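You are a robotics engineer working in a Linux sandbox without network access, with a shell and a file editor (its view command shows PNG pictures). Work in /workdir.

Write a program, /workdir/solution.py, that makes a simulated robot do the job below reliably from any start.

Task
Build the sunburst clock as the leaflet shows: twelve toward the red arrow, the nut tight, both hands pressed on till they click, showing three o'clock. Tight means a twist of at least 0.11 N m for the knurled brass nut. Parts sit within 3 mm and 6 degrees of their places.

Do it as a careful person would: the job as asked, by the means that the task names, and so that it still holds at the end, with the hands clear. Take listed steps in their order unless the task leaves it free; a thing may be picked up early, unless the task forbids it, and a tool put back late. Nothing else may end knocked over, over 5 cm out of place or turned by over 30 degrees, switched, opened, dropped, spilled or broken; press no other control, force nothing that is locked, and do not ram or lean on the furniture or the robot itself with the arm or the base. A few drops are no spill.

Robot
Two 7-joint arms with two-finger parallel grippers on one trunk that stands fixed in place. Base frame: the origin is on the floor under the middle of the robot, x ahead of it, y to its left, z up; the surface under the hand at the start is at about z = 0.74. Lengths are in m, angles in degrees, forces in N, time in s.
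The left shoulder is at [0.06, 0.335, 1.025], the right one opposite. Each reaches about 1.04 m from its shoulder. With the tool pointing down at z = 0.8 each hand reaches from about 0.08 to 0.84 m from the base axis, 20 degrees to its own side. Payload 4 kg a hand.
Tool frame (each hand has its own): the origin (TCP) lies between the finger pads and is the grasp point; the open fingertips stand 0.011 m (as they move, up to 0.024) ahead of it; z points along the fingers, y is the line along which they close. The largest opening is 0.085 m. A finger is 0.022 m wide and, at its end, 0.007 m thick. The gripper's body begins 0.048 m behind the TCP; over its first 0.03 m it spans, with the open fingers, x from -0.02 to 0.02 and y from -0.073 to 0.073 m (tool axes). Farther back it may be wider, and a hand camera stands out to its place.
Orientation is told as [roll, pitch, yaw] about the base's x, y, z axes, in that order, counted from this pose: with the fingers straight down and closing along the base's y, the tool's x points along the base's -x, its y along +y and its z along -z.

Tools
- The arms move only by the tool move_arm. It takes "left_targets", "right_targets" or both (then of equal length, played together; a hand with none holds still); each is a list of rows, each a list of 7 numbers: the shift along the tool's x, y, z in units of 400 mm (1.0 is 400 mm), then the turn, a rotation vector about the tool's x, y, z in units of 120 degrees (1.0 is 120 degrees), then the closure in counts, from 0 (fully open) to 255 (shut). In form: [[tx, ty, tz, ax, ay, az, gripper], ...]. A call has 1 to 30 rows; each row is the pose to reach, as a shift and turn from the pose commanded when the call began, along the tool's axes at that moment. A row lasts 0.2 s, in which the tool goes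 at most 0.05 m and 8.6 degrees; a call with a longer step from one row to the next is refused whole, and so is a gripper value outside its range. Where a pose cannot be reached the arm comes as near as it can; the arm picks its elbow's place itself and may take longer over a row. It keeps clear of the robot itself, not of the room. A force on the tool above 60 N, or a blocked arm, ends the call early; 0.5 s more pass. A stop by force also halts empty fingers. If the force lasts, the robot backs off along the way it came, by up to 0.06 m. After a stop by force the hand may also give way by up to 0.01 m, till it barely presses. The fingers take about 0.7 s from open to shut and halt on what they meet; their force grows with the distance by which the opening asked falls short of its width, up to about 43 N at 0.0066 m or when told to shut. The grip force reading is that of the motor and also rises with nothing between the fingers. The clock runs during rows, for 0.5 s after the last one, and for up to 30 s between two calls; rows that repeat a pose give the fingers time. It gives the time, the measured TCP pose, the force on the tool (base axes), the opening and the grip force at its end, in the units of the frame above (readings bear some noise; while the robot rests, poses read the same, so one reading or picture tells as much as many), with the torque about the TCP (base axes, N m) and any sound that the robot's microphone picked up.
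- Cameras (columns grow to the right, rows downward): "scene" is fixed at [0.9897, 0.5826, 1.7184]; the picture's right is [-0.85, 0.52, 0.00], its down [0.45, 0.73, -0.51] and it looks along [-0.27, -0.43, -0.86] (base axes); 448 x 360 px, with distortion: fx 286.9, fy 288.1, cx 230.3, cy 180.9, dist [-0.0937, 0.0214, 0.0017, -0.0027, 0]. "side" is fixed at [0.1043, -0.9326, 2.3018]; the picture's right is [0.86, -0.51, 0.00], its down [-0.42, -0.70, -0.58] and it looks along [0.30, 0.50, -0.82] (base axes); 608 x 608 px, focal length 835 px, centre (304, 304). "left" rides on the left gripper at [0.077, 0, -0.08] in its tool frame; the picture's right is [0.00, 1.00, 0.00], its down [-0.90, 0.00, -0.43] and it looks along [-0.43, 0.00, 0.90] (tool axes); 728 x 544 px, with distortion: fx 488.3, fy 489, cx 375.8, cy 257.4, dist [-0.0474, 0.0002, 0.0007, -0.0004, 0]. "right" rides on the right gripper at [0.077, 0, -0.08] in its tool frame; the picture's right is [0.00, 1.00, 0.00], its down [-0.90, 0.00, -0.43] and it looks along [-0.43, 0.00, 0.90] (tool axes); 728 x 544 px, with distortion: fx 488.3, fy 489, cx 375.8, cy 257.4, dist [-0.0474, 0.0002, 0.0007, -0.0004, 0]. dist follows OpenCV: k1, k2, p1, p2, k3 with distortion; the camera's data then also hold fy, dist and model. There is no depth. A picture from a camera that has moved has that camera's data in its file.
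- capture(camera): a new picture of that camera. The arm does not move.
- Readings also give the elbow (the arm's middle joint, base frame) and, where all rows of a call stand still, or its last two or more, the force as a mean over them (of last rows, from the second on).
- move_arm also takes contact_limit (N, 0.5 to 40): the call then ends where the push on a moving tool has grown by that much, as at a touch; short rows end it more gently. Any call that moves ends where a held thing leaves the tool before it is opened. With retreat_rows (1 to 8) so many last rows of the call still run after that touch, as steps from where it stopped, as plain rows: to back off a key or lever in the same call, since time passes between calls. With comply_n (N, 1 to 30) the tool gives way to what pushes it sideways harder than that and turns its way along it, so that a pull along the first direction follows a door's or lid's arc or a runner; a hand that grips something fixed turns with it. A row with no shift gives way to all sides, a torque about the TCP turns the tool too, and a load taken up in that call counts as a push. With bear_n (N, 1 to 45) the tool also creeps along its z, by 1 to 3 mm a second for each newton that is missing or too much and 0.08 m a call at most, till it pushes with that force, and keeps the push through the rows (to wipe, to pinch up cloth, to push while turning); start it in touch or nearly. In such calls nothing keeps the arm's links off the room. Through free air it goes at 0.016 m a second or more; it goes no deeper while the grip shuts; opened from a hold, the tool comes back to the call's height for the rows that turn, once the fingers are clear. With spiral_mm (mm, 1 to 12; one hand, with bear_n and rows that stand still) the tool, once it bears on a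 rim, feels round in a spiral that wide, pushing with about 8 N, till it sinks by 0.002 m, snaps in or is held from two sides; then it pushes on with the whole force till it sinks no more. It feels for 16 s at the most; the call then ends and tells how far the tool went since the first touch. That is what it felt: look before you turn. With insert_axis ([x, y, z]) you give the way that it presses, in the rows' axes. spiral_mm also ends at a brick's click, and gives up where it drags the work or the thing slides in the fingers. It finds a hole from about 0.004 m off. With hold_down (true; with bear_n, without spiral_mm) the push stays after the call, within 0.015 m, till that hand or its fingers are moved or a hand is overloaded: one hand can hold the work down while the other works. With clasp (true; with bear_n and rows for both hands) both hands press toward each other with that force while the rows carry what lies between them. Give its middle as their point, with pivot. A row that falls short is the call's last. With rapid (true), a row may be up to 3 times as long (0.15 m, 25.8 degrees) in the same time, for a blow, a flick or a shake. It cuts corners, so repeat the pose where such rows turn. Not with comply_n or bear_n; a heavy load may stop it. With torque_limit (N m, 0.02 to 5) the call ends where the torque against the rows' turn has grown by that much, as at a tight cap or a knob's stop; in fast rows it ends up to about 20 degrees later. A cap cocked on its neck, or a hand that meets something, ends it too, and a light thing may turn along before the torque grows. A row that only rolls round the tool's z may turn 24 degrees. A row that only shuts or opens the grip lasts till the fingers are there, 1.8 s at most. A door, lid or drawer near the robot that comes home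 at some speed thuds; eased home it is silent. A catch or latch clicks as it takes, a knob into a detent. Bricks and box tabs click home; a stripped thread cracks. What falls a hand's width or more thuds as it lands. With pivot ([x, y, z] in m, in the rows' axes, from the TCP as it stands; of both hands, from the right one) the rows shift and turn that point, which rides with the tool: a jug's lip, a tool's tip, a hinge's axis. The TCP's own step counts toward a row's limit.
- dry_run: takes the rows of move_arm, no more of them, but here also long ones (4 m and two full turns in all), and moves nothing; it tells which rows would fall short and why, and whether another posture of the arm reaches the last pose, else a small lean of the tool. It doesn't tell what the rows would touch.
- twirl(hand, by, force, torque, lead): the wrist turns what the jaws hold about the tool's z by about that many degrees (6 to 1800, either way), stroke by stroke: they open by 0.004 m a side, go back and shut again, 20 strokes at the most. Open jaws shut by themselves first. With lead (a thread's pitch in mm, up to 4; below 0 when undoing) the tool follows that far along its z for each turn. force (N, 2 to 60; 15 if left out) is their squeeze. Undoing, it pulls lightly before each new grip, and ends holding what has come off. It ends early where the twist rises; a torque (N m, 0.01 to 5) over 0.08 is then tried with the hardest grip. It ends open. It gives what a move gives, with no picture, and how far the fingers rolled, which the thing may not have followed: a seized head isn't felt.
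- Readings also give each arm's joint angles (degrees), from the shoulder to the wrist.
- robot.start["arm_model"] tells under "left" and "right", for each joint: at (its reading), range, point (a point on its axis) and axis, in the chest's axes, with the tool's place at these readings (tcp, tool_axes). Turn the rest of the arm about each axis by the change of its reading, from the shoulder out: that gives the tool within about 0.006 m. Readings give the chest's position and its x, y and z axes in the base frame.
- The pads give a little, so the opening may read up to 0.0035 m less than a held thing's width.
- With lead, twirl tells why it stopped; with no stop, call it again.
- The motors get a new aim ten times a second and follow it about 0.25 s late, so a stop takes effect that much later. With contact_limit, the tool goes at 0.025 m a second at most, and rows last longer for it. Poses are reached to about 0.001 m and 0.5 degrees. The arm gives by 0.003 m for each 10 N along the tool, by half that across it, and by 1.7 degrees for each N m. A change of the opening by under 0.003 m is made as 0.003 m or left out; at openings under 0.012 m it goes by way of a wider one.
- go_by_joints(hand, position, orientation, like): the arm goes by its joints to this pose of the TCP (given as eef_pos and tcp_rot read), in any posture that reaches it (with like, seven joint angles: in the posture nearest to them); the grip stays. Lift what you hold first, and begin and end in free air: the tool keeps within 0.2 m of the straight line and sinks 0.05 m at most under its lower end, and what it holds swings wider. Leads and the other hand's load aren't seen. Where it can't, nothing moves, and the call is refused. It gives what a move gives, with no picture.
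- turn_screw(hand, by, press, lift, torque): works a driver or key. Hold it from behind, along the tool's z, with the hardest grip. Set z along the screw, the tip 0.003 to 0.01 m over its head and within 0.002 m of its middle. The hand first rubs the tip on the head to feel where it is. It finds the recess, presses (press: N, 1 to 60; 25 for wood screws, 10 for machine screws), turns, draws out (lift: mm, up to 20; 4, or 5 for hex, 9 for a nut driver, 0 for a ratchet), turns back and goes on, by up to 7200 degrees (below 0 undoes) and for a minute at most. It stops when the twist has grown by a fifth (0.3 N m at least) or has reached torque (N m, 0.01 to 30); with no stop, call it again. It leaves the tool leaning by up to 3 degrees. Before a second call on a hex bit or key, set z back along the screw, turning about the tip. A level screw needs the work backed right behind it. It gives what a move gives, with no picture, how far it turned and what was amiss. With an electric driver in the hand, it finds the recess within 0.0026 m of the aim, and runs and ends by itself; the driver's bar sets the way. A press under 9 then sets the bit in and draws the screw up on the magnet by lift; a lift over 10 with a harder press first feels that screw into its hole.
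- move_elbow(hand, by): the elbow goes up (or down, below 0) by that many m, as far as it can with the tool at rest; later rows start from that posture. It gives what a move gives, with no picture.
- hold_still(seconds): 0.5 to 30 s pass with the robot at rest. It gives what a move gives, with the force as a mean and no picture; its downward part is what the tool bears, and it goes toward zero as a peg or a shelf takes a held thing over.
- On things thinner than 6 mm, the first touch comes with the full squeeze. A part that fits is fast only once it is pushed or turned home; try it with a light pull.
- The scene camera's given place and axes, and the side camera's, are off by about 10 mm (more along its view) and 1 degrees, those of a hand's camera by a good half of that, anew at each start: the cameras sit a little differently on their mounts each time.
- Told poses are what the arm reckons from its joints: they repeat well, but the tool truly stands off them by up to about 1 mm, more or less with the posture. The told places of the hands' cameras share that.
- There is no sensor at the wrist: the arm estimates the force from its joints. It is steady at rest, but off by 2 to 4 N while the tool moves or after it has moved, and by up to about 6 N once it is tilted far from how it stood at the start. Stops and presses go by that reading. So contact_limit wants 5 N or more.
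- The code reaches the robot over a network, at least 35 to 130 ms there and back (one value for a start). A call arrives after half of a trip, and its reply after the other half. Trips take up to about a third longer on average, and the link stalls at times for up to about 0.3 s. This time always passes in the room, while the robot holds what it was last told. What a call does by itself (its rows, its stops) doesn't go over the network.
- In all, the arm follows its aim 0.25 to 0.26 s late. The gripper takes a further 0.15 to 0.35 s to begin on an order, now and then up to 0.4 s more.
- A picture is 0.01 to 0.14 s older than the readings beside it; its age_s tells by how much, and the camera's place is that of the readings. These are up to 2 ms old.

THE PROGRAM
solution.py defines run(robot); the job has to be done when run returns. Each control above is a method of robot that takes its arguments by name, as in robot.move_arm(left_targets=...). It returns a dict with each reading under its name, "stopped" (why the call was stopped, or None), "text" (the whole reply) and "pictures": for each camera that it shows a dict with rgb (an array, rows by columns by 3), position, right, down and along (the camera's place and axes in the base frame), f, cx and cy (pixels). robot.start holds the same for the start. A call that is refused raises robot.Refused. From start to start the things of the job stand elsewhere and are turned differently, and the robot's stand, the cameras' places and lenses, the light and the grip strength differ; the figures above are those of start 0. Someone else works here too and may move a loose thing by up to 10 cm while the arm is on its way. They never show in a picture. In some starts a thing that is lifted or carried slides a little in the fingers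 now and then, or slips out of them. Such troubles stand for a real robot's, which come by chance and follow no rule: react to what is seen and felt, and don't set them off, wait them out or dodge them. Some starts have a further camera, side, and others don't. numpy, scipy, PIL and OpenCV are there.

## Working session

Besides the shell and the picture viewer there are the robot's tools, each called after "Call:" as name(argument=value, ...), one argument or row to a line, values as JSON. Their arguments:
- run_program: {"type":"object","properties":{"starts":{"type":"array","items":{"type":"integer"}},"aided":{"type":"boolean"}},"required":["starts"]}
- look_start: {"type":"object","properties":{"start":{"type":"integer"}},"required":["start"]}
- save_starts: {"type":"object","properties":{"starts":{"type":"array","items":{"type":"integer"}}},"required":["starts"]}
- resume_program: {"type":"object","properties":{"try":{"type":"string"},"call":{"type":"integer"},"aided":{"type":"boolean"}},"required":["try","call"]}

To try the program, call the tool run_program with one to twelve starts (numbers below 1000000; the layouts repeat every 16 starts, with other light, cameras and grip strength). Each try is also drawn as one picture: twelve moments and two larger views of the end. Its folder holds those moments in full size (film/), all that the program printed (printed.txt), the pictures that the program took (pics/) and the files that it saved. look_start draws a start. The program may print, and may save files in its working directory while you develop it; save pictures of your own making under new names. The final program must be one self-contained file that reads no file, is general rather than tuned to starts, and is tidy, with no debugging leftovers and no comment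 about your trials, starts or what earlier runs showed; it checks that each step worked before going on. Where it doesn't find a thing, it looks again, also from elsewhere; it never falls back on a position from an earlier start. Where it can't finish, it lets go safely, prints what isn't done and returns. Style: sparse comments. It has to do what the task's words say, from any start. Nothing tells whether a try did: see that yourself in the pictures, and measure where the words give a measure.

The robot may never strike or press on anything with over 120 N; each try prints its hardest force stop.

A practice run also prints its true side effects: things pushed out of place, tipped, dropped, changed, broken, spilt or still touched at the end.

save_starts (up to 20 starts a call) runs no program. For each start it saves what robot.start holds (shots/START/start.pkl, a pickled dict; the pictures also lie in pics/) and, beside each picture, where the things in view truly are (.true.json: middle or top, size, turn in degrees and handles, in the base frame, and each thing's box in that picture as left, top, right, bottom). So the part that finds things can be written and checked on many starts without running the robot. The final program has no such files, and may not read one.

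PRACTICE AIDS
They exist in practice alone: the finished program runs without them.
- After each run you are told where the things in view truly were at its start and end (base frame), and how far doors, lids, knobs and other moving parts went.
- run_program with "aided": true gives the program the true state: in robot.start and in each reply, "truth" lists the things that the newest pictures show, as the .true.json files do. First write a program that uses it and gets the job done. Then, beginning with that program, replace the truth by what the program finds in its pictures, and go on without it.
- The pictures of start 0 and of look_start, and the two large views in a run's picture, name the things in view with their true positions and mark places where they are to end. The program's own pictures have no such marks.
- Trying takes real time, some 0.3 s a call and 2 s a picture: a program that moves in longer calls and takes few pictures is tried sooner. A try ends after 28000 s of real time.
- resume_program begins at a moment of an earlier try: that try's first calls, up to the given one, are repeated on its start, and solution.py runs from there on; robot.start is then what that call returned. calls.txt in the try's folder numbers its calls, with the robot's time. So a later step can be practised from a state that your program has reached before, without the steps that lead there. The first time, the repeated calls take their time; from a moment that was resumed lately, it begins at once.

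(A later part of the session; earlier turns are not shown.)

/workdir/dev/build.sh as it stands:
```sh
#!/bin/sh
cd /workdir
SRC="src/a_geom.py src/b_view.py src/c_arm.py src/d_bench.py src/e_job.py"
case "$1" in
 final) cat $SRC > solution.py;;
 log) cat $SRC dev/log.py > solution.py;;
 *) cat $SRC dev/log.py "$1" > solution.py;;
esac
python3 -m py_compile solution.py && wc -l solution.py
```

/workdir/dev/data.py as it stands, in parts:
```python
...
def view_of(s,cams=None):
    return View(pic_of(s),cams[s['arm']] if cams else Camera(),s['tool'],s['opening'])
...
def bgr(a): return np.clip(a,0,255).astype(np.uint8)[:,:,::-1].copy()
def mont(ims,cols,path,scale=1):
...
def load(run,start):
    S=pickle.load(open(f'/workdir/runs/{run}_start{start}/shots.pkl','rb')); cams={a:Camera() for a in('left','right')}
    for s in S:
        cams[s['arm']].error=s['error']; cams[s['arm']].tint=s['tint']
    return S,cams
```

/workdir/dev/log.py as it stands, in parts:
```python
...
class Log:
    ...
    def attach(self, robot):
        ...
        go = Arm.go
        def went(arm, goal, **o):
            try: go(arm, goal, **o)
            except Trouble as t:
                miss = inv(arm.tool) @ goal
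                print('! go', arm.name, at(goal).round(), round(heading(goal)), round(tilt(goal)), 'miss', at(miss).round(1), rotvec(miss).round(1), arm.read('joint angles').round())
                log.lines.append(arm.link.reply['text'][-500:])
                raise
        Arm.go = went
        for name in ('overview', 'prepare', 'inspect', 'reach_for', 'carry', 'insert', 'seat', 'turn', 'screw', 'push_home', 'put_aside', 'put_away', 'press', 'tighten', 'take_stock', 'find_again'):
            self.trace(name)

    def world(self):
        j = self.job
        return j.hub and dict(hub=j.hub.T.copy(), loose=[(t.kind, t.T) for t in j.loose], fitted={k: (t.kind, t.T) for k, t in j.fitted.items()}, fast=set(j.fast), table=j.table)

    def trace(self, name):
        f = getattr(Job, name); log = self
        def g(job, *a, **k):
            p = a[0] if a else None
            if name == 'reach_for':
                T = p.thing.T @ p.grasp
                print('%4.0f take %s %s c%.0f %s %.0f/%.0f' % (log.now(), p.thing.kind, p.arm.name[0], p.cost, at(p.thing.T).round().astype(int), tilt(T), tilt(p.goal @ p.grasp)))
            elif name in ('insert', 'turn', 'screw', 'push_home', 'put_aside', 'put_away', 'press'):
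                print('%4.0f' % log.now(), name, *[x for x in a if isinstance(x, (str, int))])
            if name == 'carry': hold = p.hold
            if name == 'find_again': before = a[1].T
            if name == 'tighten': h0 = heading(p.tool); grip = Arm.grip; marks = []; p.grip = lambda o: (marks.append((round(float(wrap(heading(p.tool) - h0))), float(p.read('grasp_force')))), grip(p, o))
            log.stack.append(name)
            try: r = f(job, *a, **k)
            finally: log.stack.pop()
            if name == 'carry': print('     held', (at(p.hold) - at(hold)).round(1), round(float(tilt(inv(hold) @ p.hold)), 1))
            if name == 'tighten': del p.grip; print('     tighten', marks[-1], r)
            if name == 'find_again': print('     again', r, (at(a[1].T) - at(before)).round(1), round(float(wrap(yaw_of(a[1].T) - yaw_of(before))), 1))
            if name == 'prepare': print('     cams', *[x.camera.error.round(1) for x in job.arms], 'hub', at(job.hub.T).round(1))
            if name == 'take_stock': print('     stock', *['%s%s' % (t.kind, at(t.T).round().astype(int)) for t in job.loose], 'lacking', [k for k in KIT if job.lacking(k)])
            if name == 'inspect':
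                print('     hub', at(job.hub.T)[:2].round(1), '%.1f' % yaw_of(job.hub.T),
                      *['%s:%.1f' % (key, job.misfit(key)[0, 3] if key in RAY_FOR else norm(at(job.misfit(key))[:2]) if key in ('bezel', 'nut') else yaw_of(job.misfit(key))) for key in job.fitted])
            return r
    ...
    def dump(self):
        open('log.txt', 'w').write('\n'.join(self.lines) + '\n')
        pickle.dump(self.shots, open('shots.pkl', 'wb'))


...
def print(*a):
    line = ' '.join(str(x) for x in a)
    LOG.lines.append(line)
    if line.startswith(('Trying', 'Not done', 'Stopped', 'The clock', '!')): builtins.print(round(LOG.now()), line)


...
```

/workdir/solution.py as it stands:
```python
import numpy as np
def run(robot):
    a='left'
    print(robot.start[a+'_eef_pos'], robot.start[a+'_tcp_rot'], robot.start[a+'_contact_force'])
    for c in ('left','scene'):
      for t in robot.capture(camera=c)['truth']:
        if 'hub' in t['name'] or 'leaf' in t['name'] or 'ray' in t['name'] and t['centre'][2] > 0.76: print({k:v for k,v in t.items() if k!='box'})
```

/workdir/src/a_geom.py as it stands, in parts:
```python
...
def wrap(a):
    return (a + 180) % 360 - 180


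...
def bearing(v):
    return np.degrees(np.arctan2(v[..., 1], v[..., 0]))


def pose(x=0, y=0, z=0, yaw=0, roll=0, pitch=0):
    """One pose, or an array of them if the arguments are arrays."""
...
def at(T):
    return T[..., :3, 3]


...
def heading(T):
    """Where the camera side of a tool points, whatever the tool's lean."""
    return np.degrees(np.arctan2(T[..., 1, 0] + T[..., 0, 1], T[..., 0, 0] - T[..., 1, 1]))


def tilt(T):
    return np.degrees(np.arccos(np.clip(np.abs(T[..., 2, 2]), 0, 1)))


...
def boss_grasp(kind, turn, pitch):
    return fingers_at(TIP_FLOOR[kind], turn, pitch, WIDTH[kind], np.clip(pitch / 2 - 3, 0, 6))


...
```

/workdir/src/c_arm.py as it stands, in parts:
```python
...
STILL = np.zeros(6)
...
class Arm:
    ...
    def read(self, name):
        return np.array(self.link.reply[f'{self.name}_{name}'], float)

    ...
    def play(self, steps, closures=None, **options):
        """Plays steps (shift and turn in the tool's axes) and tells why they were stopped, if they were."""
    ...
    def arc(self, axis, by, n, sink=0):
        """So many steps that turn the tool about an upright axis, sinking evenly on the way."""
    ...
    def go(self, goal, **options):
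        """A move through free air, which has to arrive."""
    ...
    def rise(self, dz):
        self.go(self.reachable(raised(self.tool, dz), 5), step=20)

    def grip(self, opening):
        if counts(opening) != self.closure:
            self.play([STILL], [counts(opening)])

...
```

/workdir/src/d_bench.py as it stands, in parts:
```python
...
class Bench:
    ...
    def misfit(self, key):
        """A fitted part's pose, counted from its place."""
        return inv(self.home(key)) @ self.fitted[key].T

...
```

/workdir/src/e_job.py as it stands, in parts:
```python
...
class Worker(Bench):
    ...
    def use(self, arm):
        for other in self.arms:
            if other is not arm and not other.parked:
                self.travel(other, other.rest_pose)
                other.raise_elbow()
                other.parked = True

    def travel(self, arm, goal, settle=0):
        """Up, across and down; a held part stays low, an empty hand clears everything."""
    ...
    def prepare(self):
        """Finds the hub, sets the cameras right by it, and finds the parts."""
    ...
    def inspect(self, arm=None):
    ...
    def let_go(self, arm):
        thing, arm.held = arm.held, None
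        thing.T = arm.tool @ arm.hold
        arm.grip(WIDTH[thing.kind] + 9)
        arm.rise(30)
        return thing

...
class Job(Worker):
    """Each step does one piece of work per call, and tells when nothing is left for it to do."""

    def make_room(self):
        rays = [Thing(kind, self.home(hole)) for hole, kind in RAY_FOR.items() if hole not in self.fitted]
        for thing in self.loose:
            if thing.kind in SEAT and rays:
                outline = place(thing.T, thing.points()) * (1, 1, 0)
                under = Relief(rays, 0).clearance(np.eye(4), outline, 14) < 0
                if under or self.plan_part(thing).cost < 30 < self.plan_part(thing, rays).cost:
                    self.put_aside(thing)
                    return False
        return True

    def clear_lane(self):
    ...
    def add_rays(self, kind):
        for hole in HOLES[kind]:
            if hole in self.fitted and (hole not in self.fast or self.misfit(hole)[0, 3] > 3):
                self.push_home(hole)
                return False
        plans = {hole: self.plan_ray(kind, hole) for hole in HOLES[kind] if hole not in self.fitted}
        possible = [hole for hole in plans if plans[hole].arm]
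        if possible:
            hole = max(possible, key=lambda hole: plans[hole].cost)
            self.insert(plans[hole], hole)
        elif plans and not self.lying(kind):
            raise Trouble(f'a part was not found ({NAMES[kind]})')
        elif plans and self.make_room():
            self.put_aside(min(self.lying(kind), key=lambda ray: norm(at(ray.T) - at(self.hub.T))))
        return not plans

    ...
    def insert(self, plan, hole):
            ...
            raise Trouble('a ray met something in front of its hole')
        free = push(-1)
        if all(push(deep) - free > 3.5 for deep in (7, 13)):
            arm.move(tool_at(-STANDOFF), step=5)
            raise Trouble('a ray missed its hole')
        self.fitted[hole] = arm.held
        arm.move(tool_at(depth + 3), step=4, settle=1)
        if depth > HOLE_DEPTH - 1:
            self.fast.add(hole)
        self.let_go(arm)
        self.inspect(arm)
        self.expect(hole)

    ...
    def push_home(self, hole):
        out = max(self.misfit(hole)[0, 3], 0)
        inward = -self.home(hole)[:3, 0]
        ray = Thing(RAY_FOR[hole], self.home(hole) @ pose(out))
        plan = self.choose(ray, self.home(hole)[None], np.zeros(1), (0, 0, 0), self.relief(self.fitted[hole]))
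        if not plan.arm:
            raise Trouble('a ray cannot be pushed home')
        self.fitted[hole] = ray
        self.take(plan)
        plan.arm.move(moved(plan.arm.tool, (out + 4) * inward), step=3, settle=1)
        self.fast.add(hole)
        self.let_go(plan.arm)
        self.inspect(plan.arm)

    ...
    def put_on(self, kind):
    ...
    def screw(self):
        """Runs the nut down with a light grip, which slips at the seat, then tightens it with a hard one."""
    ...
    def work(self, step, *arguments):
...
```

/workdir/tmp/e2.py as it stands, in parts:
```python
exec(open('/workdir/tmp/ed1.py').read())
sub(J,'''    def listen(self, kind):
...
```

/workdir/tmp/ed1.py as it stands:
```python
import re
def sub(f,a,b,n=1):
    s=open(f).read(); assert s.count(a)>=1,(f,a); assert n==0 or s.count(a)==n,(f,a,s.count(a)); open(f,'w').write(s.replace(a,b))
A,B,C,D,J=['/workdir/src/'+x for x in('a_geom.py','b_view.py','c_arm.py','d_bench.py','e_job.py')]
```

```bash
cd /workdir; cat > tmp/e3.py <<'E'
exec(open('/workdir/tmp/ed1.py').read())
sub(J,'''self.misfit(hole)[0, 3] > 3):''','''self.misfit(hole)[0, 3] > 1 + 2 * self.pushed.count(hole)):''')
sub(J,'''        self.fast.add(hole)
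        self.let_go(plan.arm)
''','''        self.fast.add(hole)
        self.pushed.append(hole)
        self.let_go(plan.arm)
''')
sub(J,'''tells when nothing is left for it to do."""
''','''tells when nothing is left for it to do."""

    def __init__(self, robot):
        super().__init__(robot)
        self.pushed = []  # a ray that still seems to stand out after a push hangs differently in its hole
''')
sub(J,'''        out = max(self.misfit(hole)[0, 3], 0)
''','''        out = max(self.misfit(hole)[0, 3] + 1.5, 0)
''')
sub(J,'''(out + 4) * inward''','''(out + 3.5) * inward''')
E
python3 tmp/e3.py; (python3 dev/plantest.py 0 1 2 3 4 5 6 7 8 9 10 11 12 13 14 15 > tmp/o2.txt 2>&1 &); python3 dev/t_clock.py 2>&1 | tail -30; sleep 100; cat tmp/o2.txt
```

```text
1 66 ghost red
1 72 ghost red
2 65 ghost red
2 71 ghost red
6 63 ghost red
6 69 ghost red
7 70 ghost red
7 76 ghost red
9 69 ghost black
9 75 ghost black
10 63 ghost red
10 68 ghost red
14 63 ghost red
14 69 ghost red
hub/bare   n172 mean [-0.09  0.01 -0.   -0.03] sd [0.6  0.52 0.   0.39] xy90/max [1.16 1.96] at [ 5 24] yawmax 1.1 [ 1 44]
long       n1093 mean [-2.37 -0.01  0.37 -0.09] sd [0.97 0.8  0.89 0.77] xy90/max [3.76 5.34] at [ 7 51] yawmax 2.0 [ 7 63]
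short      n776 mean [-1.37 -0.03  0.81  0.12] sd [0.93 0.82 0.82 1.02] xy90/max [2.77 4.39] at [ 0 90] yawmax 3.1 [ 0 56]
hub/dial   n 32 mean [ 0.24  0.18 -0.    0.15] sd [0.41 0.63 0.   0.36] xy90/max [1.34 1.41] at [11 45] yawmax 0.7 [11 45]
dial       n137 mean [-0.3   0.14 -0.    0.07] sd [0.66 0.62 0.   0.44] xy90/max [1.42 2.03] at [ 7 51] yawmax 1.3 [12 49]
hub/bezel  n105 mean [ 0.35 -0.42 -0.    0.27] sd [0.64 0.73 0.   0.5 ] xy90/max [1.69 2.18] at [ 9 51] yawmax 1.4 [ 9 52]
bezel      n105 mean [-0.43  0.31 -0.    0.  ] sd [0.75 0.67 0.   0.  ] xy90/max [1.68 2.41] at [ 0 90] yawmax 0.0 [ 0 59]
nut        n 79 mean [0.   0.   0.86 0.  ] sd [0.14 0.12 1.9  0.  ] xy90/max [0.32 0.87] at [ 1 57] yawmax 0.0 [ 0 63]
red        n 27 mean [-0.48  0.24 -0.   -0.2 ] sd [0.61 0.5  0.   0.47] xy90/max [1.4 2. ] at [ 0 90] yawmax 1.1 [12 70]
black      n  7 mean [-0.17  0.52  0.14  0.27] sd [0.93 0.58 0.35 0.64] xy90/max [1.58 1.6 ] at [ 0 90] yawmax 1.5 [ 3 93]
0.358307912511733
0 [695.   0.] aside black 136/-111 r15(0/0) 0:l14(20/25) 180:l15(0/0) -90:l19(5/16) 90:l19(0/0) 45:l35(20/10)s -135:r31(0/20) -45:r29(0/20) 135:r29(5/0) dial:l7(18/18)+0 bezel:r0(0/0) nut:l1(4/4) red:r4(4/4)+0 black:l4(4/4)+0 16s
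1 [695.  50.] 0:l23(15/21) 180:l21(0/0) -90:l20(5/11) 90:l19(0/0) 45:l27(0/20) -135:l30(10/0) -45:r31(0/15)s 135:r30(0/5)s dial:l0(0/0)+0 bezel:r0(0/0) nut:l0(0/0) red:r5(9/9)+0 black:r5(9/9)+0 15s
2 [695.  50.] aside bezel 54/0 r10(0/0) 0:l21(15/21) 180:l21(0/0) -90:l20(5/11) 90:l19(0/0) 45:l32(7/7)s -135:r31(0/20) -45:r29(5/20) 135:r29(0/5) dial:l2(9/9)+0 bezel:r0(0/0) nut:l0(0/0) red:r16(30/30)+0 black:r8(12/12)+0 16s
3 [695.   0.] aside black 268/-54 r13(0/0) 0:l23(20/25) 180:l21(0/0) -90:l21(5/16) 90:l19(0/0) -45:r28(5/11)s 45:l30(10/20) -135:r32(5/7)s 135:r32(0/0)s dial:l1(4/4)+0 bezel:r0(0/0) nut:l1(4/4) red:r8(15/15)+0 black:r4(4/4)+0 15s
4 [695. 150.] 180:l14(5/7) 0:l19(15/15) 90:l19(0/0) -90:l19(0/0) -45:r26(0/20) -135:l30(7/5) 45:l31(14/11)s 135:r31(0/15)s dial:l0(0/0)+0 bezel:r5(12/12) nut:l0(0/0) red:l3(0/0)+0 black:r12(22/22)+0 12s
5 [745.  50.] aside nut 124/0 l8(0/0) aside black 362/-21 r18(0/0) 0:l24(25/29) -90:l21(0/20) 180:l21(0/0) 90:l19(0/0) -45:r33(5/21)s 45:l33(11/16)s -135:r32(5/11)s 135:r31(0/10)s dial:l10(18/18)-75 bezel:r3(9/9) nut:l2(9/9) red:l6(9/9)+0 black:r7(15/15)+0 14s
6 [695. -50.] 0:r18(20/21) -90:l22(10/22) 180:l21(0/0) 90:l19(0/0) 45:l35(21/11) -135:r27(0/5) -45:r29(0/20) 135:r29(0/0) dial:l7(15/15)-105 bezel:r0(0/0) nut:l2(9/9) red:r3(0/0)+0 black:r3(0/0)+0 14s
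7 [695.  50.] 0:l19(15/21) 180:l21(0/0) -90:l20(5/11) 90:l19(0/0) 45:l29(10/20) -135:l31(11/5) 135:r29(0/20) -45:r29(0/20) dial:l2(9/9)+0 bezel:r0(0/0) nut:l0(0/0) red:r5(9/9)+0 aside black 137/-153 r12(12/12) black:r5(9/9)+0 14s
8 [695.  50.] aside red 91/166 r9(0/0) 0:l18(15/21) 180:l20(0/0) -90:l20(5/11) 90:l19(0/0) 45:l30(5/10)s -135:r30(11/21) 135:r29(0/20) -45:r31(0/15)s dial:l5(12/12)+0 bezel:r0(0/0) nut:l1(4/4) red:r5(9/9)+0 black:r6(9/9)+0 16s
9 [695.  50.] aside dial 194/0 l14(6/6) 0:l19(15/21) 180:l20(0/0) -90:l20(5/11) 90:l19(0/0) -45:r28(0/15)s 45:l29(5/20) -135:l30(0/0)s 135:r29(0/20) dial:l1(2/2)+0 bezel:r0(0/0) nut:l3(12/12) red:l3(0/0)+0 black:r5(9/9)+0 16s
10 [695. -50.] aside bezel 48/0 r2(0/0) 0:r23(21/21) -90:l22(10/22) 180:l21(0/0) 90:l19(0/0) 45:l29(20/15) -135:r31(0/20) -45:r29(0/20) 135:r29(0/0) dial:l10(22/22)-45 bezel:r0(0/0) nut:l6(18/18) red:r3(0/0)+0 black:r3(0/0)+0 15s
11 [745. 150.] 0:l25(20/22) 180:l22(0/10) -90:l20(0/10) 90:l19(0/0) -45:l34(10/22) 135:l31(5/0)s 45:l31(7/16)s -135:l33(16/5)s dial:l7(18/18)+0 bezel:r10(18/18) nut:l0(2/2) red:l3(2/2)+0 black:r13(22/22)+0 15s
12 [695.  50.] aside black 164/21 r16(0/0) 0:l18(15/21) 180:l20(0/0) -90:l20(5/11) 90:l19(0/0) 45:l30(10/20) -135:r31(0/20) -45:r31(0/15)s 135:r30(0/5)s dial:l4(12/12)+0 bezel:r0(0/0) nut:l6(18/18) red:l3(0/0)+0 black:l3(0/0)+0 15s
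13 [695.  50.] 0:l17(15/21) 180:l19(0/0) -90:l20(5/11) 90:l19(0/0) 45:l21(0/20) 135:r24(0/20) -135:l28(5/0) -45:r29(0/20) dial:l3(6/6)+0 bezel:r0(0/0) nut:l0(0/0) red:r6(9/9)+0 black:r6(9/9)+0 12s
```

```bash
cd /workdir; cat tmp/o2.txt | tail -2; cat > tmp/e4.py <<'E'
exec(open('/workdir/tmp/ed1.py').read())
L='/workdir/dev/log.py'
sub(L,'''        Arm.go = went
''','''        Arm.go = went
        move = Arm.move
        log.forces = []
        def moving(arm, goal, **o):
            before = arm.tool
            r = move(arm, goal, **o)
            if log.stack[-1:] == ['insert'] and arm.held and o.get('settle'):
                T = arm.tool @ arm.hold
                log.forces.append('%.1f(%.1f)' % (arm.read('contact_force') @ T[:3, 0], (at(arm.tool) - at(goal)) @ T[:3, 0]))
            if log.stack[-1:] == ['shove']: print('     shove', at(arm.tool).round(), round(tilt(arm.tool)), arm.read('contact_force').round(1))
            return r
        Arm.move = moving
''')
sub(L,"""'take_stock', 'find_again'):""","""'take_stock', 'find_again', 'shove', 'bare_length'):""")
sub(L,'''            if name == 'carry': print(''','''            if name == 'bare_length': print('     lane', r)
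            if name == 'insert': print('     forces', *log.forces); log.forces.clear()
            if name == 'carry': print(''')
sub(L,"""float(p.read('grasp_force')))), grip""","""float(p.read('grasp_force')), float(p.read('moment')[2]))), grip""")
sub(L,"""print('     tighten', marks[-1], r)""","""print('     tighten', a[2], marks[0][2], marks[-1], r)""")
sub(L,"""        open('log.txt', 'w')""","""        import resource; self.lines.append('peak MB %d' % (resource.getrusage(resource.RUSAGE_SELF).ru_maxrss // 1024))
        open('log.txt', 'w')""")
E
python3 tmp/e4.py; cat > tmp/x1.py <<'E'


def experiment(robot):
    job = Job(robot); arm = job.arms[0]
    job.use(arm)
    for x, pitch in ((690, 0), (745, 8), (745, 16)):
        axis = np.array([x, 50., 900])
        out = bearing(axis - arm.shoulder)
        for turn in (48, 0) if pitch else (138, 0):
            T = pose(*axis) @ boss_grasp('nut', out + turn, pitch)
            job.travel(arm, T); arm.grip(24); res = []
            for limit in (0.15, 0.15, 0.1, 0.06):
                start = arm.tool
                stopped = arm.play(arm.arc(axis, -45, 15), torque_limit=limit)
                res.append((limit, bool(stopped), round(float(wrap(heading(arm.tool) - heading(start))))))
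                arm.go(start)
            print('!', x, pitch, turn, res)
E
dev/build.sh tmp/x1.py
```

```text
13 [695.  50.] 0:l17(15/21) 180:l19(0/0) -90:l20(5/11) 90:l19(0/0) 45:l21(0/20) 135:r24(0/20) -135:l28(5/0) -45:r29(0/20) dial:l3(6/6)+0 bezel:r0(0/0) nut:l0(0/0) red:r6(9/9)+0 black:r6(9/9)+0 12s
14 [695. -50.] 0:r23(15/21) 180:l21(0/0) -90:r21(14/10) 90:l19(0/0) 45:r33(10/22)s -135:r31(5/20) -45:r30(0/10)s 135:r30(5/5)s dial:l2(9/9)+0 bezel:r0(0/0) nut:r1(4/4) red:r4(4/4)+0 black:r3(0/0)+0 15s
1598 solution.py
```

Call:
run_program(
  starts=[101],
  aided=true,
)

```text
start 101: the program ran to its end; ended at 139 s after 58 calls; force stops 0; side effects: none; picture: runs/029_start101/film.png
truly, at the start (base frame, m): long gold ray middle [0.642, 0.389, 0.758], turned -75.0 degrees; long gold ray middle [0.656, 0.339, 0.758], turned -75.0 degrees; long gold ray middle [0.67, 0.289, 0.758], turned -75.0 degrees; long gold ray middle [0.683, 0.239, 0.758], turned -75.0 degrees; short brown ray middle [0.595, -0.183, 0.758], turned -90.0 degrees; short brown ray middle [0.595, -0.235, 0.758], turned -90.0 degrees; short brown ray middle [0.595, -0.287, 0.758], turned -90.0 degrees; short brown ray middle [0.595, -0.339, 0.758], turned -90.0 degrees; clock dial middle [0.878, 0.293, 0.747], turned 153.0 degrees; plaited bezel middle [0.745, -0.257, 0.746], turned 105.0 degrees; knurled brass nut middle [0.61, 0.07, 0.744], turned -97.0 degrees; short red hand middle [0.594, 0.001, 0.744], turned 62.0 degrees; long black hand middle [0.631, -0.064, 0.744], turned -69.0 degrees; ray rest middle [0.592, -0.261, 0.749], turned -90.0 degrees; ray rest middle [0.66, 0.313, 0.749], turned -75.0 degrees; clock hub middle [0.745, 0.05, 0.778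], turned -90.0 degrees
truly, at the end (base frame, m): long gold ray middle [0.642, 0.389, 0.758], turned -75.0 degrees; long gold ray middle [0.656, 0.339, 0.758], turned -75.0 degrees; long gold ray middle [0.67, 0.289, 0.758], turned -75.0 degrees; long gold ray middle [0.683, 0.239, 0.758], turned -75.0 degrees; short brown ray middle [0.595, -0.183, 0.758], turned -90.0 degrees; short brown ray middle [0.595, -0.235, 0.758], turned -90.0 degrees; short brown ray middle [0.595, -0.287, 0.758], turned -90.0 degrees; short brown ray middle [0.595, -0.339, 0.758], turned -90.0 degrees; clock dial middle [0.878, 0.293, 0.747], turned 153.0 degrees; plaited bezel middle [0.745, -0.257, 0.746], turned 105.0 degrees; knurled brass nut middle [0.61, 0.07, 0.744], turned -97.0 degrees; short red hand middle [0.594, 0.001, 0.744], turned 62.0 degrees; long black hand middle [0.631, -0.064, 0.744], turned -69.0 degrees; clock hub middle [0.745, 0.05, 0.778], turned -90.0 degrees; leaflet middle [0.973, -0.023, 0.873], turned -91.0 degrees; ray rest middle [0.66, 0.313, 0.749], turned -75.0 degrees
37 ! 690 0 138 [(0.15, False, -45), (0.15, True, -10), (0.1, False, -45), (0.06, False, -45)]
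60 ! 690 0 0 [(0.15, False, -45), (0.15, False, -45), (0.1, True, -15), (0.06, True, -18)]
83 ! 745 8 48 [(0.15, False, -45), (0.15, False, -45), (0.1, True, -10), (0.06, True, -26)]
98 ! 745 8 0 [(0.15, False, -42), (0.15, True, -13), (0.1, True, -6), (0.06, True, -4)]
116 ! 745 16 48 [(0.15, False, -45), (0.15, False, -45), (0.1, True, -6), (0.06, True, -2)]
139 ! 745 16 0 [(0.15, False, -45), (0.15, False, -45), (0.1, False, -45), (0.06, True, -23)]
```

```bash
cd /workdir; cat > tmp/x2.py <<'E'


def experiment(robot):
    job = Job(robot)
    job.prepare()
    job.work(job.add_dial)
    job.put_on('nut')
    def probe(arm, nut, torque):
        start = arm.tool
        def mz(): return round(float(arm.read('moment')[2]), 3)
        def stroke(by):
            steps = arm.arc(at(nut.T), -by, int(by / 3)); arm.play(steps + steps[-1:] * 4); return mz()
        print('! tilt', round(tilt(start)), 'light force', arm.read('grasp_force'), 'free', [stroke(9) for _ in range(4)])
        arm.go(start)
        for width in (20, 0, 0):
            arm.grip(width); f = arm.read('grasp_force')
            print('! grip', width, f, [stroke(6 if width == 0 else 9) for _ in range(8 if width == 0 else 4)])
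            arm.grip(33); arm.play([STILL] * 3); print('!   open', mz()); arm.go(start)
        arm.rise(30); job.inspect(arm)
        raise SystemExit
    job.tighten = probe
    try: job.screw()
    except SystemExit: pass
E
dev/build.sh tmp/x2.py
```

```text
1604 solution.py
```

Call:
run_program(
  starts=[100,114,101],
  aided=true,
)

```text
start 100: the program ran to its end; ended at 140 s after 78 calls; force stops 0; side effects: none; picture: runs/030_start100/film.png
truly, at the start (base frame, m): long gold ray middle [0.601, 0.449, 0.758], turned -83.0 degrees; long gold ray middle [0.607, 0.397, 0.758], turned -83.0 degrees; long gold ray middle [0.613, 0.345, 0.758], turned -83.0 degrees; long gold ray middle [0.619, 0.294, 0.758], turned -83.0 degrees; short brown ray middle [0.639, -0.096, 0.758], turned -90.0 degrees; short brown ray middle [0.64, -0.148, 0.758], turned -90.0 degrees; short brown ray middle [0.64, -0.2, 0.758], turned -90.0 degrees; short brown ray middle [0.641, -0.252, 0.758], turned -90.0 degrees; clock dial middle [0.77, 0.407, 0.747], turned -146.0 degrees; plaited bezel middle [0.795, -0.12, 0.746], turned 36.0 degrees; knurled brass nut middle [0.501, 0.431, 0.744], turned 129.0 degrees; short red hand middle [0.576, 0.097, 0.744], turned -15.0 degrees; long black hand middle [0.767, -0.309, 0.744], turned -1.0 degrees; ray rest middle [0.638, -0.174, 0.749], turned -90.0 degrees; ray rest middle [0.607, 0.371, 0.749], turned -83.0 degrees; clock hub middle [0.695, 0.15, 0.778], turned -90.0 degrees
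truly, at the end (base frame, m): long gold ray middle [0.601, 0.449, 0.758], turned -83.0 degrees; long gold ray middle [0.607, 0.397, 0.758], turned -83.0 degrees; long gold ray middle [0.613, 0.345, 0.758], turned -83.0 degrees; long gold ray middle [0.619, 0.294, 0.758], turned -83.0 degrees; short brown ray middle [0.639, -0.096, 0.758], turned -90.0 degrees; short brown ray middle [0.64, -0.148, 0.758], turned -90.0 degrees; short brown ray middle [0.64, -0.2, 0.758], turned -90.0 degrees; short brown ray middle [0.641, -0.252, 0.758], turned -90.0 degrees; clock dial middle [0.696, 0.15, 0.785], turned -90.0 degrees; plaited bezel middle [0.795, -0.12, 0.746], turned 36.0 degrees; knurled brass nut middle [0.524, 0.361, 0.744], turned 139.0 degrees; short red hand middle [0.576, 0.097, 0.744], turned -15.0 degrees; long black hand middle [0.767, -0.309, 0.744], turned -1.0 degrees; ray rest middle [0.607, 0.371, 0.749], turned -83.0 degrees; clock hub middle [0.695, 0.15, 0.778], turned -90.0 degrees
140 ! crash Traceback (most recent call last):
  File "solution.py", line 1577, in run
    (globals().get('experiment') or _run)(robot)
    ~~~~~~~~~~~~~~~~~~~~~~~~~~~~~~~~~~~~~^^^^^^^
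  File "solution.py", line 1588, in experiment
    job.put_on('nut')
    ~~~~~~~~~~^^^^^^^
  File "solution.py", line 1250, in put_on
    self.take(plan)
    ~~~~~~~~~^^^^^^
  File "solution.py", line 1038, in take
    raise Trouble(f'the grip missed ({NAMES[thing.kind]})')
<run_path>.Trouble: the grip missed (nut)

start 114: the program ran to its end; ended at 378 s after 173 calls; force stops 0; side effects: none; picture: runs/030_start114/film.png
truly, at the start (base frame, m): long gold ray middle [0.565, 0.403, 0.758], turned -57.0 degrees; long gold ray middle [0.594, 0.36, 0.758], turned -57.0 degrees; long gold ray middle [0.622, 0.316, 0.758], turned -57.0 degrees; long gold ray middle [0.65, 0.273, 0.758], turned -57.0 degrees; short brown ray middle [0.566, -0.215, 0.758], turned -95.0 degrees; short brown ray middle [0.561, -0.267, 0.758], turned -95.0 degrees; short brown ray middle [0.556, -0.318, 0.758], turned -95.0 degrees; short brown ray middle [0.552, -0.37, 0.758], turned -95.0 degrees; clock dial middle [0.822, 0.373, 0.747], turned -78.0 degrees; plaited bezel middle [0.716, -0.146, 0.746], turned 20.0 degrees; knurled brass nut middle [0.64, 0.491, 0.744], turned -169.0 degrees; short red hand middle [0.878, -0.013, 0.744], turned -45.0 degrees; long black hand middle [0.76, -0.282, 0.744], turned 106.0 degrees; ray rest middle [0.606, 0.337, 0.749], turned -57.0 degrees; ray rest middle [0.556, -0.292, 0.749], turned -95.0 degrees; clock hub middle [0.695, 0.05, 0.778], turned -90.0 degrees
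truly, at the end (base frame, m): long gold ray middle [0.565, 0.403, 0.758], turned -57.0 degrees; long gold ray middle [0.594, 0.36, 0.758], turned -57.0 degrees; long gold ray middle [0.622, 0.316, 0.758], turned -57.0 degrees; long gold ray middle [0.65, 0.273, 0.758], turned -57.0 degrees; short brown ray middle [0.566, -0.215, 0.758], turned -95.0 degrees; short brown ray middle [0.561, -0.267, 0.758], turned -95.0 degrees; short brown ray middle [0.556, -0.318, 0.758], turned -95.0 degrees; short brown ray middle [0.552, -0.37, 0.758], turned -95.0 degrees; clock dial middle [0.695, 0.05, 0.784], turned -93.0 degrees; plaited bezel middle [0.716, -0.146, 0.746], turned 20.0 degrees; knurled brass nut middle [0.694, 0.05, 0.795], turned 43.0 degrees; short red hand middle [0.878, -0.013, 0.744], turned -45.0 degrees; long black hand middle [0.76, -0.282, 0.744], turned 106.0 degrees; clock hub middle [0.694, 0.05, 0.778], turned -90.0 degrees; ray rest middle [0.606, 0.337, 0.749], turned -57.0 degrees; ray rest middle [0.556, -0.292, 0.749], turned -95.0 degrees
316 ! tilt 0 light force 0.0 free [-0.07, -0.1, -0.09, -0.12]
327 ! grip 20 10.8 [0.02, 0.02, -0.1, 0.02]
329 !   open 0.0
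346 ! grip 0 38.9 [0.02, 0.06, 0.1, 0.12, 0.19, 0.1, -0.04, 0.01]
348 !   open -0.03
365 ! grip 0 40.0 [0.08, 0.08, -0.01, 0.07, 0.12, 0.08, 0.15, 0.09]
368 !   open 0.02

start 101: the program ran to its end; ended at 543 s after 225 calls; force stops 0; side effects: none; picture: runs/030_start101/film.png
truly, at the start (base frame, m): long gold ray middle [0.642, 0.389, 0.758], turned -75.0 degrees; long gold ray middle [0.656, 0.339, 0.758], turned -75.0 degrees; long gold ray middle [0.67, 0.289, 0.758], turned -75.0 degrees; long gold ray middle [0.683, 0.239, 0.758], turned -75.0 degrees; short brown ray middle [0.595, -0.183, 0.758], turned -90.0 degrees; short brown ray middle [0.595, -0.235, 0.758], turned -90.0 degrees; short brown ray middle [0.595, -0.287, 0.758], turned -90.0 degrees; short brown ray middle [0.595, -0.339, 0.758], turned -90.0 degrees; clock dial middle [0.878, 0.293, 0.747], turned 153.0 degrees; plaited bezel middle [0.745, -0.257, 0.746], turned 105.0 degrees; knurled brass nut middle [0.61, 0.07, 0.744], turned -97.0 degrees; short red hand middle [0.594, 0.001, 0.744], turned 62.0 degrees; long black hand middle [0.631, -0.064, 0.744], turned -69.0 degrees; ray rest middle [0.592, -0.261, 0.749], turned -90.0 degrees; ray rest middle [0.66, 0.313, 0.749], turned -75.0 degrees; clock hub middle [0.745, 0.05, 0.778], turned -90.0 degrees
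truly, at the end (base frame, m): long gold ray middle [0.642, 0.389, 0.758], turned -75.0 degrees; long gold ray middle [0.656, 0.339, 0.758], turned -75.0 degrees; long gold ray middle [0.67, 0.289, 0.758], turned -75.0 degrees; long gold ray middle [0.683, 0.239, 0.758], turned -75.0 degrees; short brown ray middle [0.595, -0.183, 0.758], turned -90.0 degrees; short brown ray middle [0.595, -0.235, 0.758], turned -90.0 degrees; short brown ray middle [0.595, -0.287, 0.758], turned -90.0 degrees; short brown ray middle [0.595, -0.339, 0.758], turned -90.0 degrees; clock dial middle [0.744, 0.05, 0.784], turned -91.0 degrees; plaited bezel middle [0.745, -0.257, 0.746], turned 105.0 degrees; knurled brass nut middle [0.745, 0.05, 0.795], turned -175.0 degrees; short red hand middle [0.594, 0.001, 0.744], turned 62.0 degrees; long black hand middle [0.631, -0.064, 0.744], turned -69.0 degrees; clock hub middle [0.745, 0.05, 0.778], turned -92.0 degrees; leaflet middle [0.946, -0.122, 0.873], turned -77.0 degrees; ray rest middle [0.66, 0.313, 0.749], turned -75.0 degrees
123 Trying again: the grip missed (dial)
481 ! tilt 5 light force 0.1 free [-0.12, 0.03, -0.13, -0.11]
492 ! grip 20 8.6 [-0.04, 0.08, 0.01, -0.06]
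495 !   open 0.02
512 ! grip 0 28.5 [0.15, 0.13, 0.25, 0.28, 0.17, 0.23, 0.18, 0.06]
514 !   open 0.02
532 ! grip 0 28.9 [0.21, 0.11, -0.03, 0.17, 0.15, 0.08, 0.02, 0.02]
535 !   open -0.01
```

```bash
cd /workdir; grep -v shot runs/030_start114/log.txt | cut -c1-200 | tail -22;  grep -v shot runs/030_start101/log.txt | cut -c1-220; ls runs/030_start114/pics | tail -5
```

```text
 126 take dial l c3 [700  55 778] 0/0
     hub [697.9  53.7] 0.2 dial:7.5
 145 turn dial
 145 take dial l c3 [698  54 778] 0/0
     hub [699.9  53.5] -0.7 dial:-0.3
 162 take nut l c0 [640 492 740] 0/0
     again True [0.1 0.  0. ] 0.0
     held [-1.  0.  0.] 0.0
      182 stopped in row 3 (left hand): the force on the tool changed by as much as was asked; the commanded pose now li []
      188 stopped in row 3 (left hand): it sank and bears again, or is held from two sides; the commanded pose is now th ['the left tool went since the first touch: [-0.0054, -0.0036, -0.0194]']
     hub [691.6  43.6] -0.5 dial:5.4 nut:5.5
 197 screw
 197 take nut l c0 [692  44 797] 0/0
! tilt 0 light force 0.0 free [-0.07, -0.1, -0.09, -0.12]
! grip 20 10.8 [0.02, 0.02, -0.1, 0.02]
!   open 0.0
! grip 0 38.9 [0.02, 0.06, 0.1, 0.12, 0.19, 0.1, -0.04, 0.01]
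!   open -0.03
! grip 0 40.0 [0.08, 0.08, -0.01, 0.07, 0.12, 0.08, 0.15, 0.09]
!   open 0.02
     hub [697.6  50.5] -0.1 dial:-2.7 nut:0.0
peak MB 165
     stock long rest[659 311 740] short rest[ 591 -261  740] dial[879 292 740] bezel[ 744 -257  740] long[683 237 758] long[669 287 758] long[655 338 758] long[642 388 758] short[ 593 -235  758] short[ 593 -183  758] sho
     cams [ 3.3 -2.2  0.3 -0.4  0.1 -0.3] [ 0.6 -3.   6.8 -0.2  0.4 -0.5] hub [744.5  50.4 778.1]
     hub [744.5  49.2] 0.0
 102 take dial l c10 [879 292 740] 18/18
     again False [0. 0. 0.] 0.0
     again True [-0.4  0.9  0. ] -0.2
Trying again: the grip missed (dial)
     hub [744.5  49.1] 0.0
     stock long rest[659 312 740] short rest[ 592 -261  740] dial[965 256 740] bezel[ 744 -257  740] long[683 238 758] long[669 288 758] long[642 388 758] long[656 338 758] short[ 593 -339  758] short[ 593 -183  758] sho
 147 take dial l c21 [965 256 740] 35/35
     again False [0. 0. 0.] 0.0
     again True [-0.9  0.3  0. ] 0.5
     held [0.8 0.  0. ] 0.0
     hub [746.3  48.8] -0.1 dial:-74.3
 199 turn dial
 199 take dial l c5 [746  49 778] 9/9
     hub [743.2  48.3] 1.3 dial:-1.0
 219 take nut l c2 [608  68 740] 6/6
     again True [1.  1.6 0. ] 0.0
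     held [-0.5  0.   0. ] 0.0
     hub [743.4  49.5] 1.2 dial:-0.2 nut:1.2
 245 screw
 245 take nut l c0 [743  49 797] 5/5
! tilt 5 light force 0.1 free [-0.12, 0.03, -0.13, -0.11]
! grip 20 8.6 [-0.04, 0.08, 0.01, -0.06]
!   open 0.02
! grip 0 28.5 [0.15, 0.13, 0.25, 0.28, 0.17, 0.23, 0.18, 0.06]
!   open 0.02
! grip 0 28.9 [0.21, 0.11, -0.03, 0.17, 0.15, 0.08, 0.02, 0.02]
!   open -0.01
     hub [743.9  51.4] 0.9 dial:-1.8 nut:0.0
peak MB 168
130_left.png
141_left.json
141_left.png
207_left.json
207_left.png
```

View /workdir/runs/030_start101/film.png

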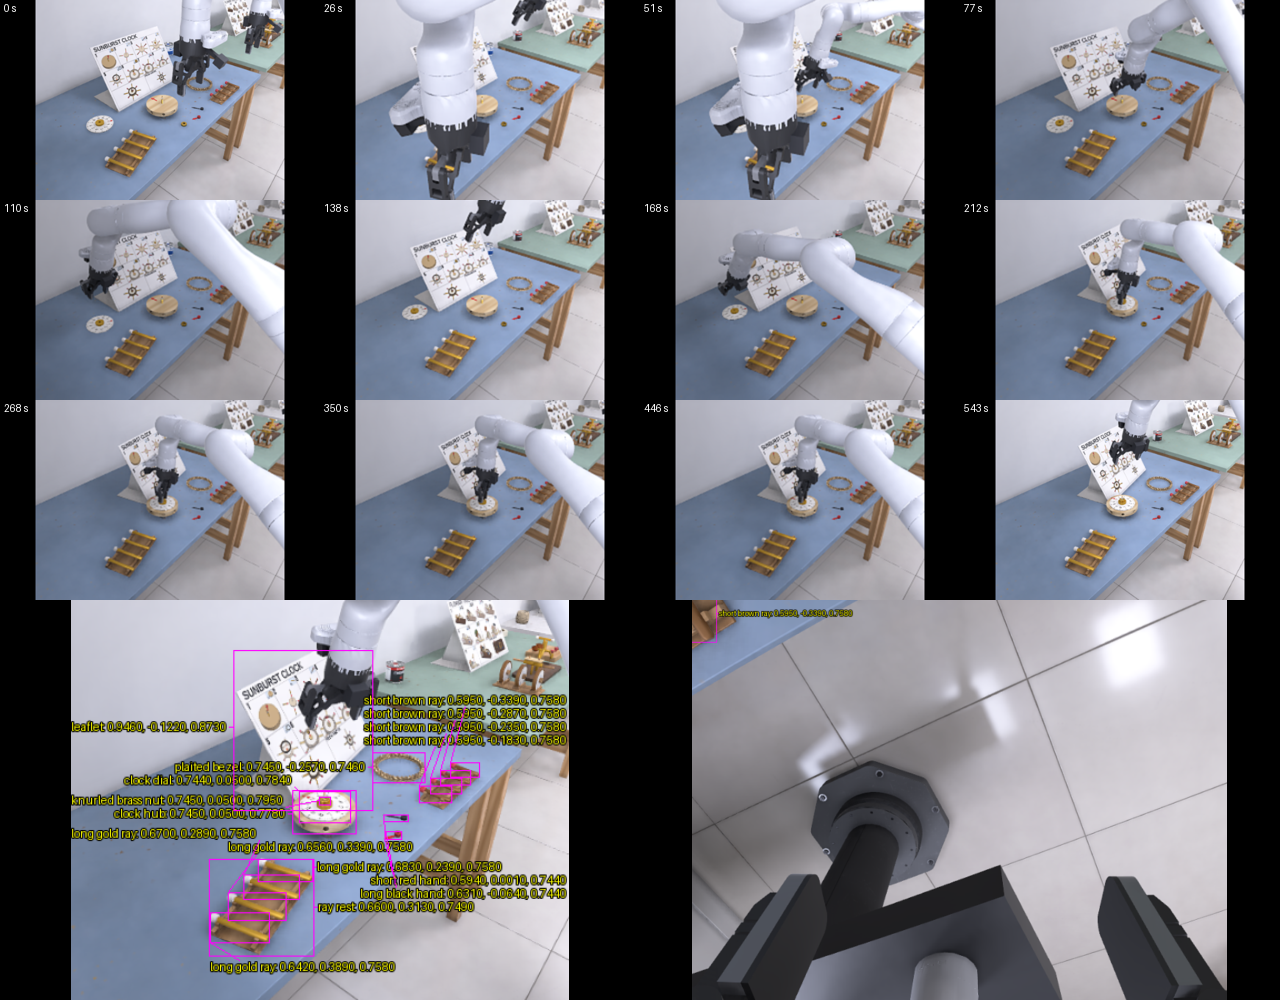

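```bash
cd /workdir; cat > tmp/p6.py <<'E'
exec(open('/workdir/dev/data.py').read())
for st,y0,y1 in ((114,-169,43),(101,-97,-175)):
    S,cams=load('030',st)
    i=[i for i,s in enumerate(S) if s['tag']=='carry' and s['held'][0]=='nut'][0]
    d=heading(S[i]['tool'])-heading(S[i-1]['tool'])
    print(st,'past',-wrap(y1-(y0+d)))
ims=[]
for st in (104,129,114,112,100,103):
    S,cams=load('025',st)
    for i in (1,3):
        v=view_of(S[i],cams)
        r,g,b=np.moveaxis(np.log(cv2.GaussianBlur(np.float32(v.rgb),(0,0),2)+8)-v.camera.tint,-1,0)
        c=cv2.applyColorMap(np.uint8(np.clip(np.floor((r-b)/0.05)*0.05/0.5,0,1)*255),cv2.COLORMAP_JET)
        ims+= [bgr(v.rgb),c] if i==1 else [c]
mont(ims,6,'/workdir/v/a.png',0.42)
E
python3 tmp/p6.py
```

```text
114 past 19.900087266506944
101 past 23.66278934714046
```

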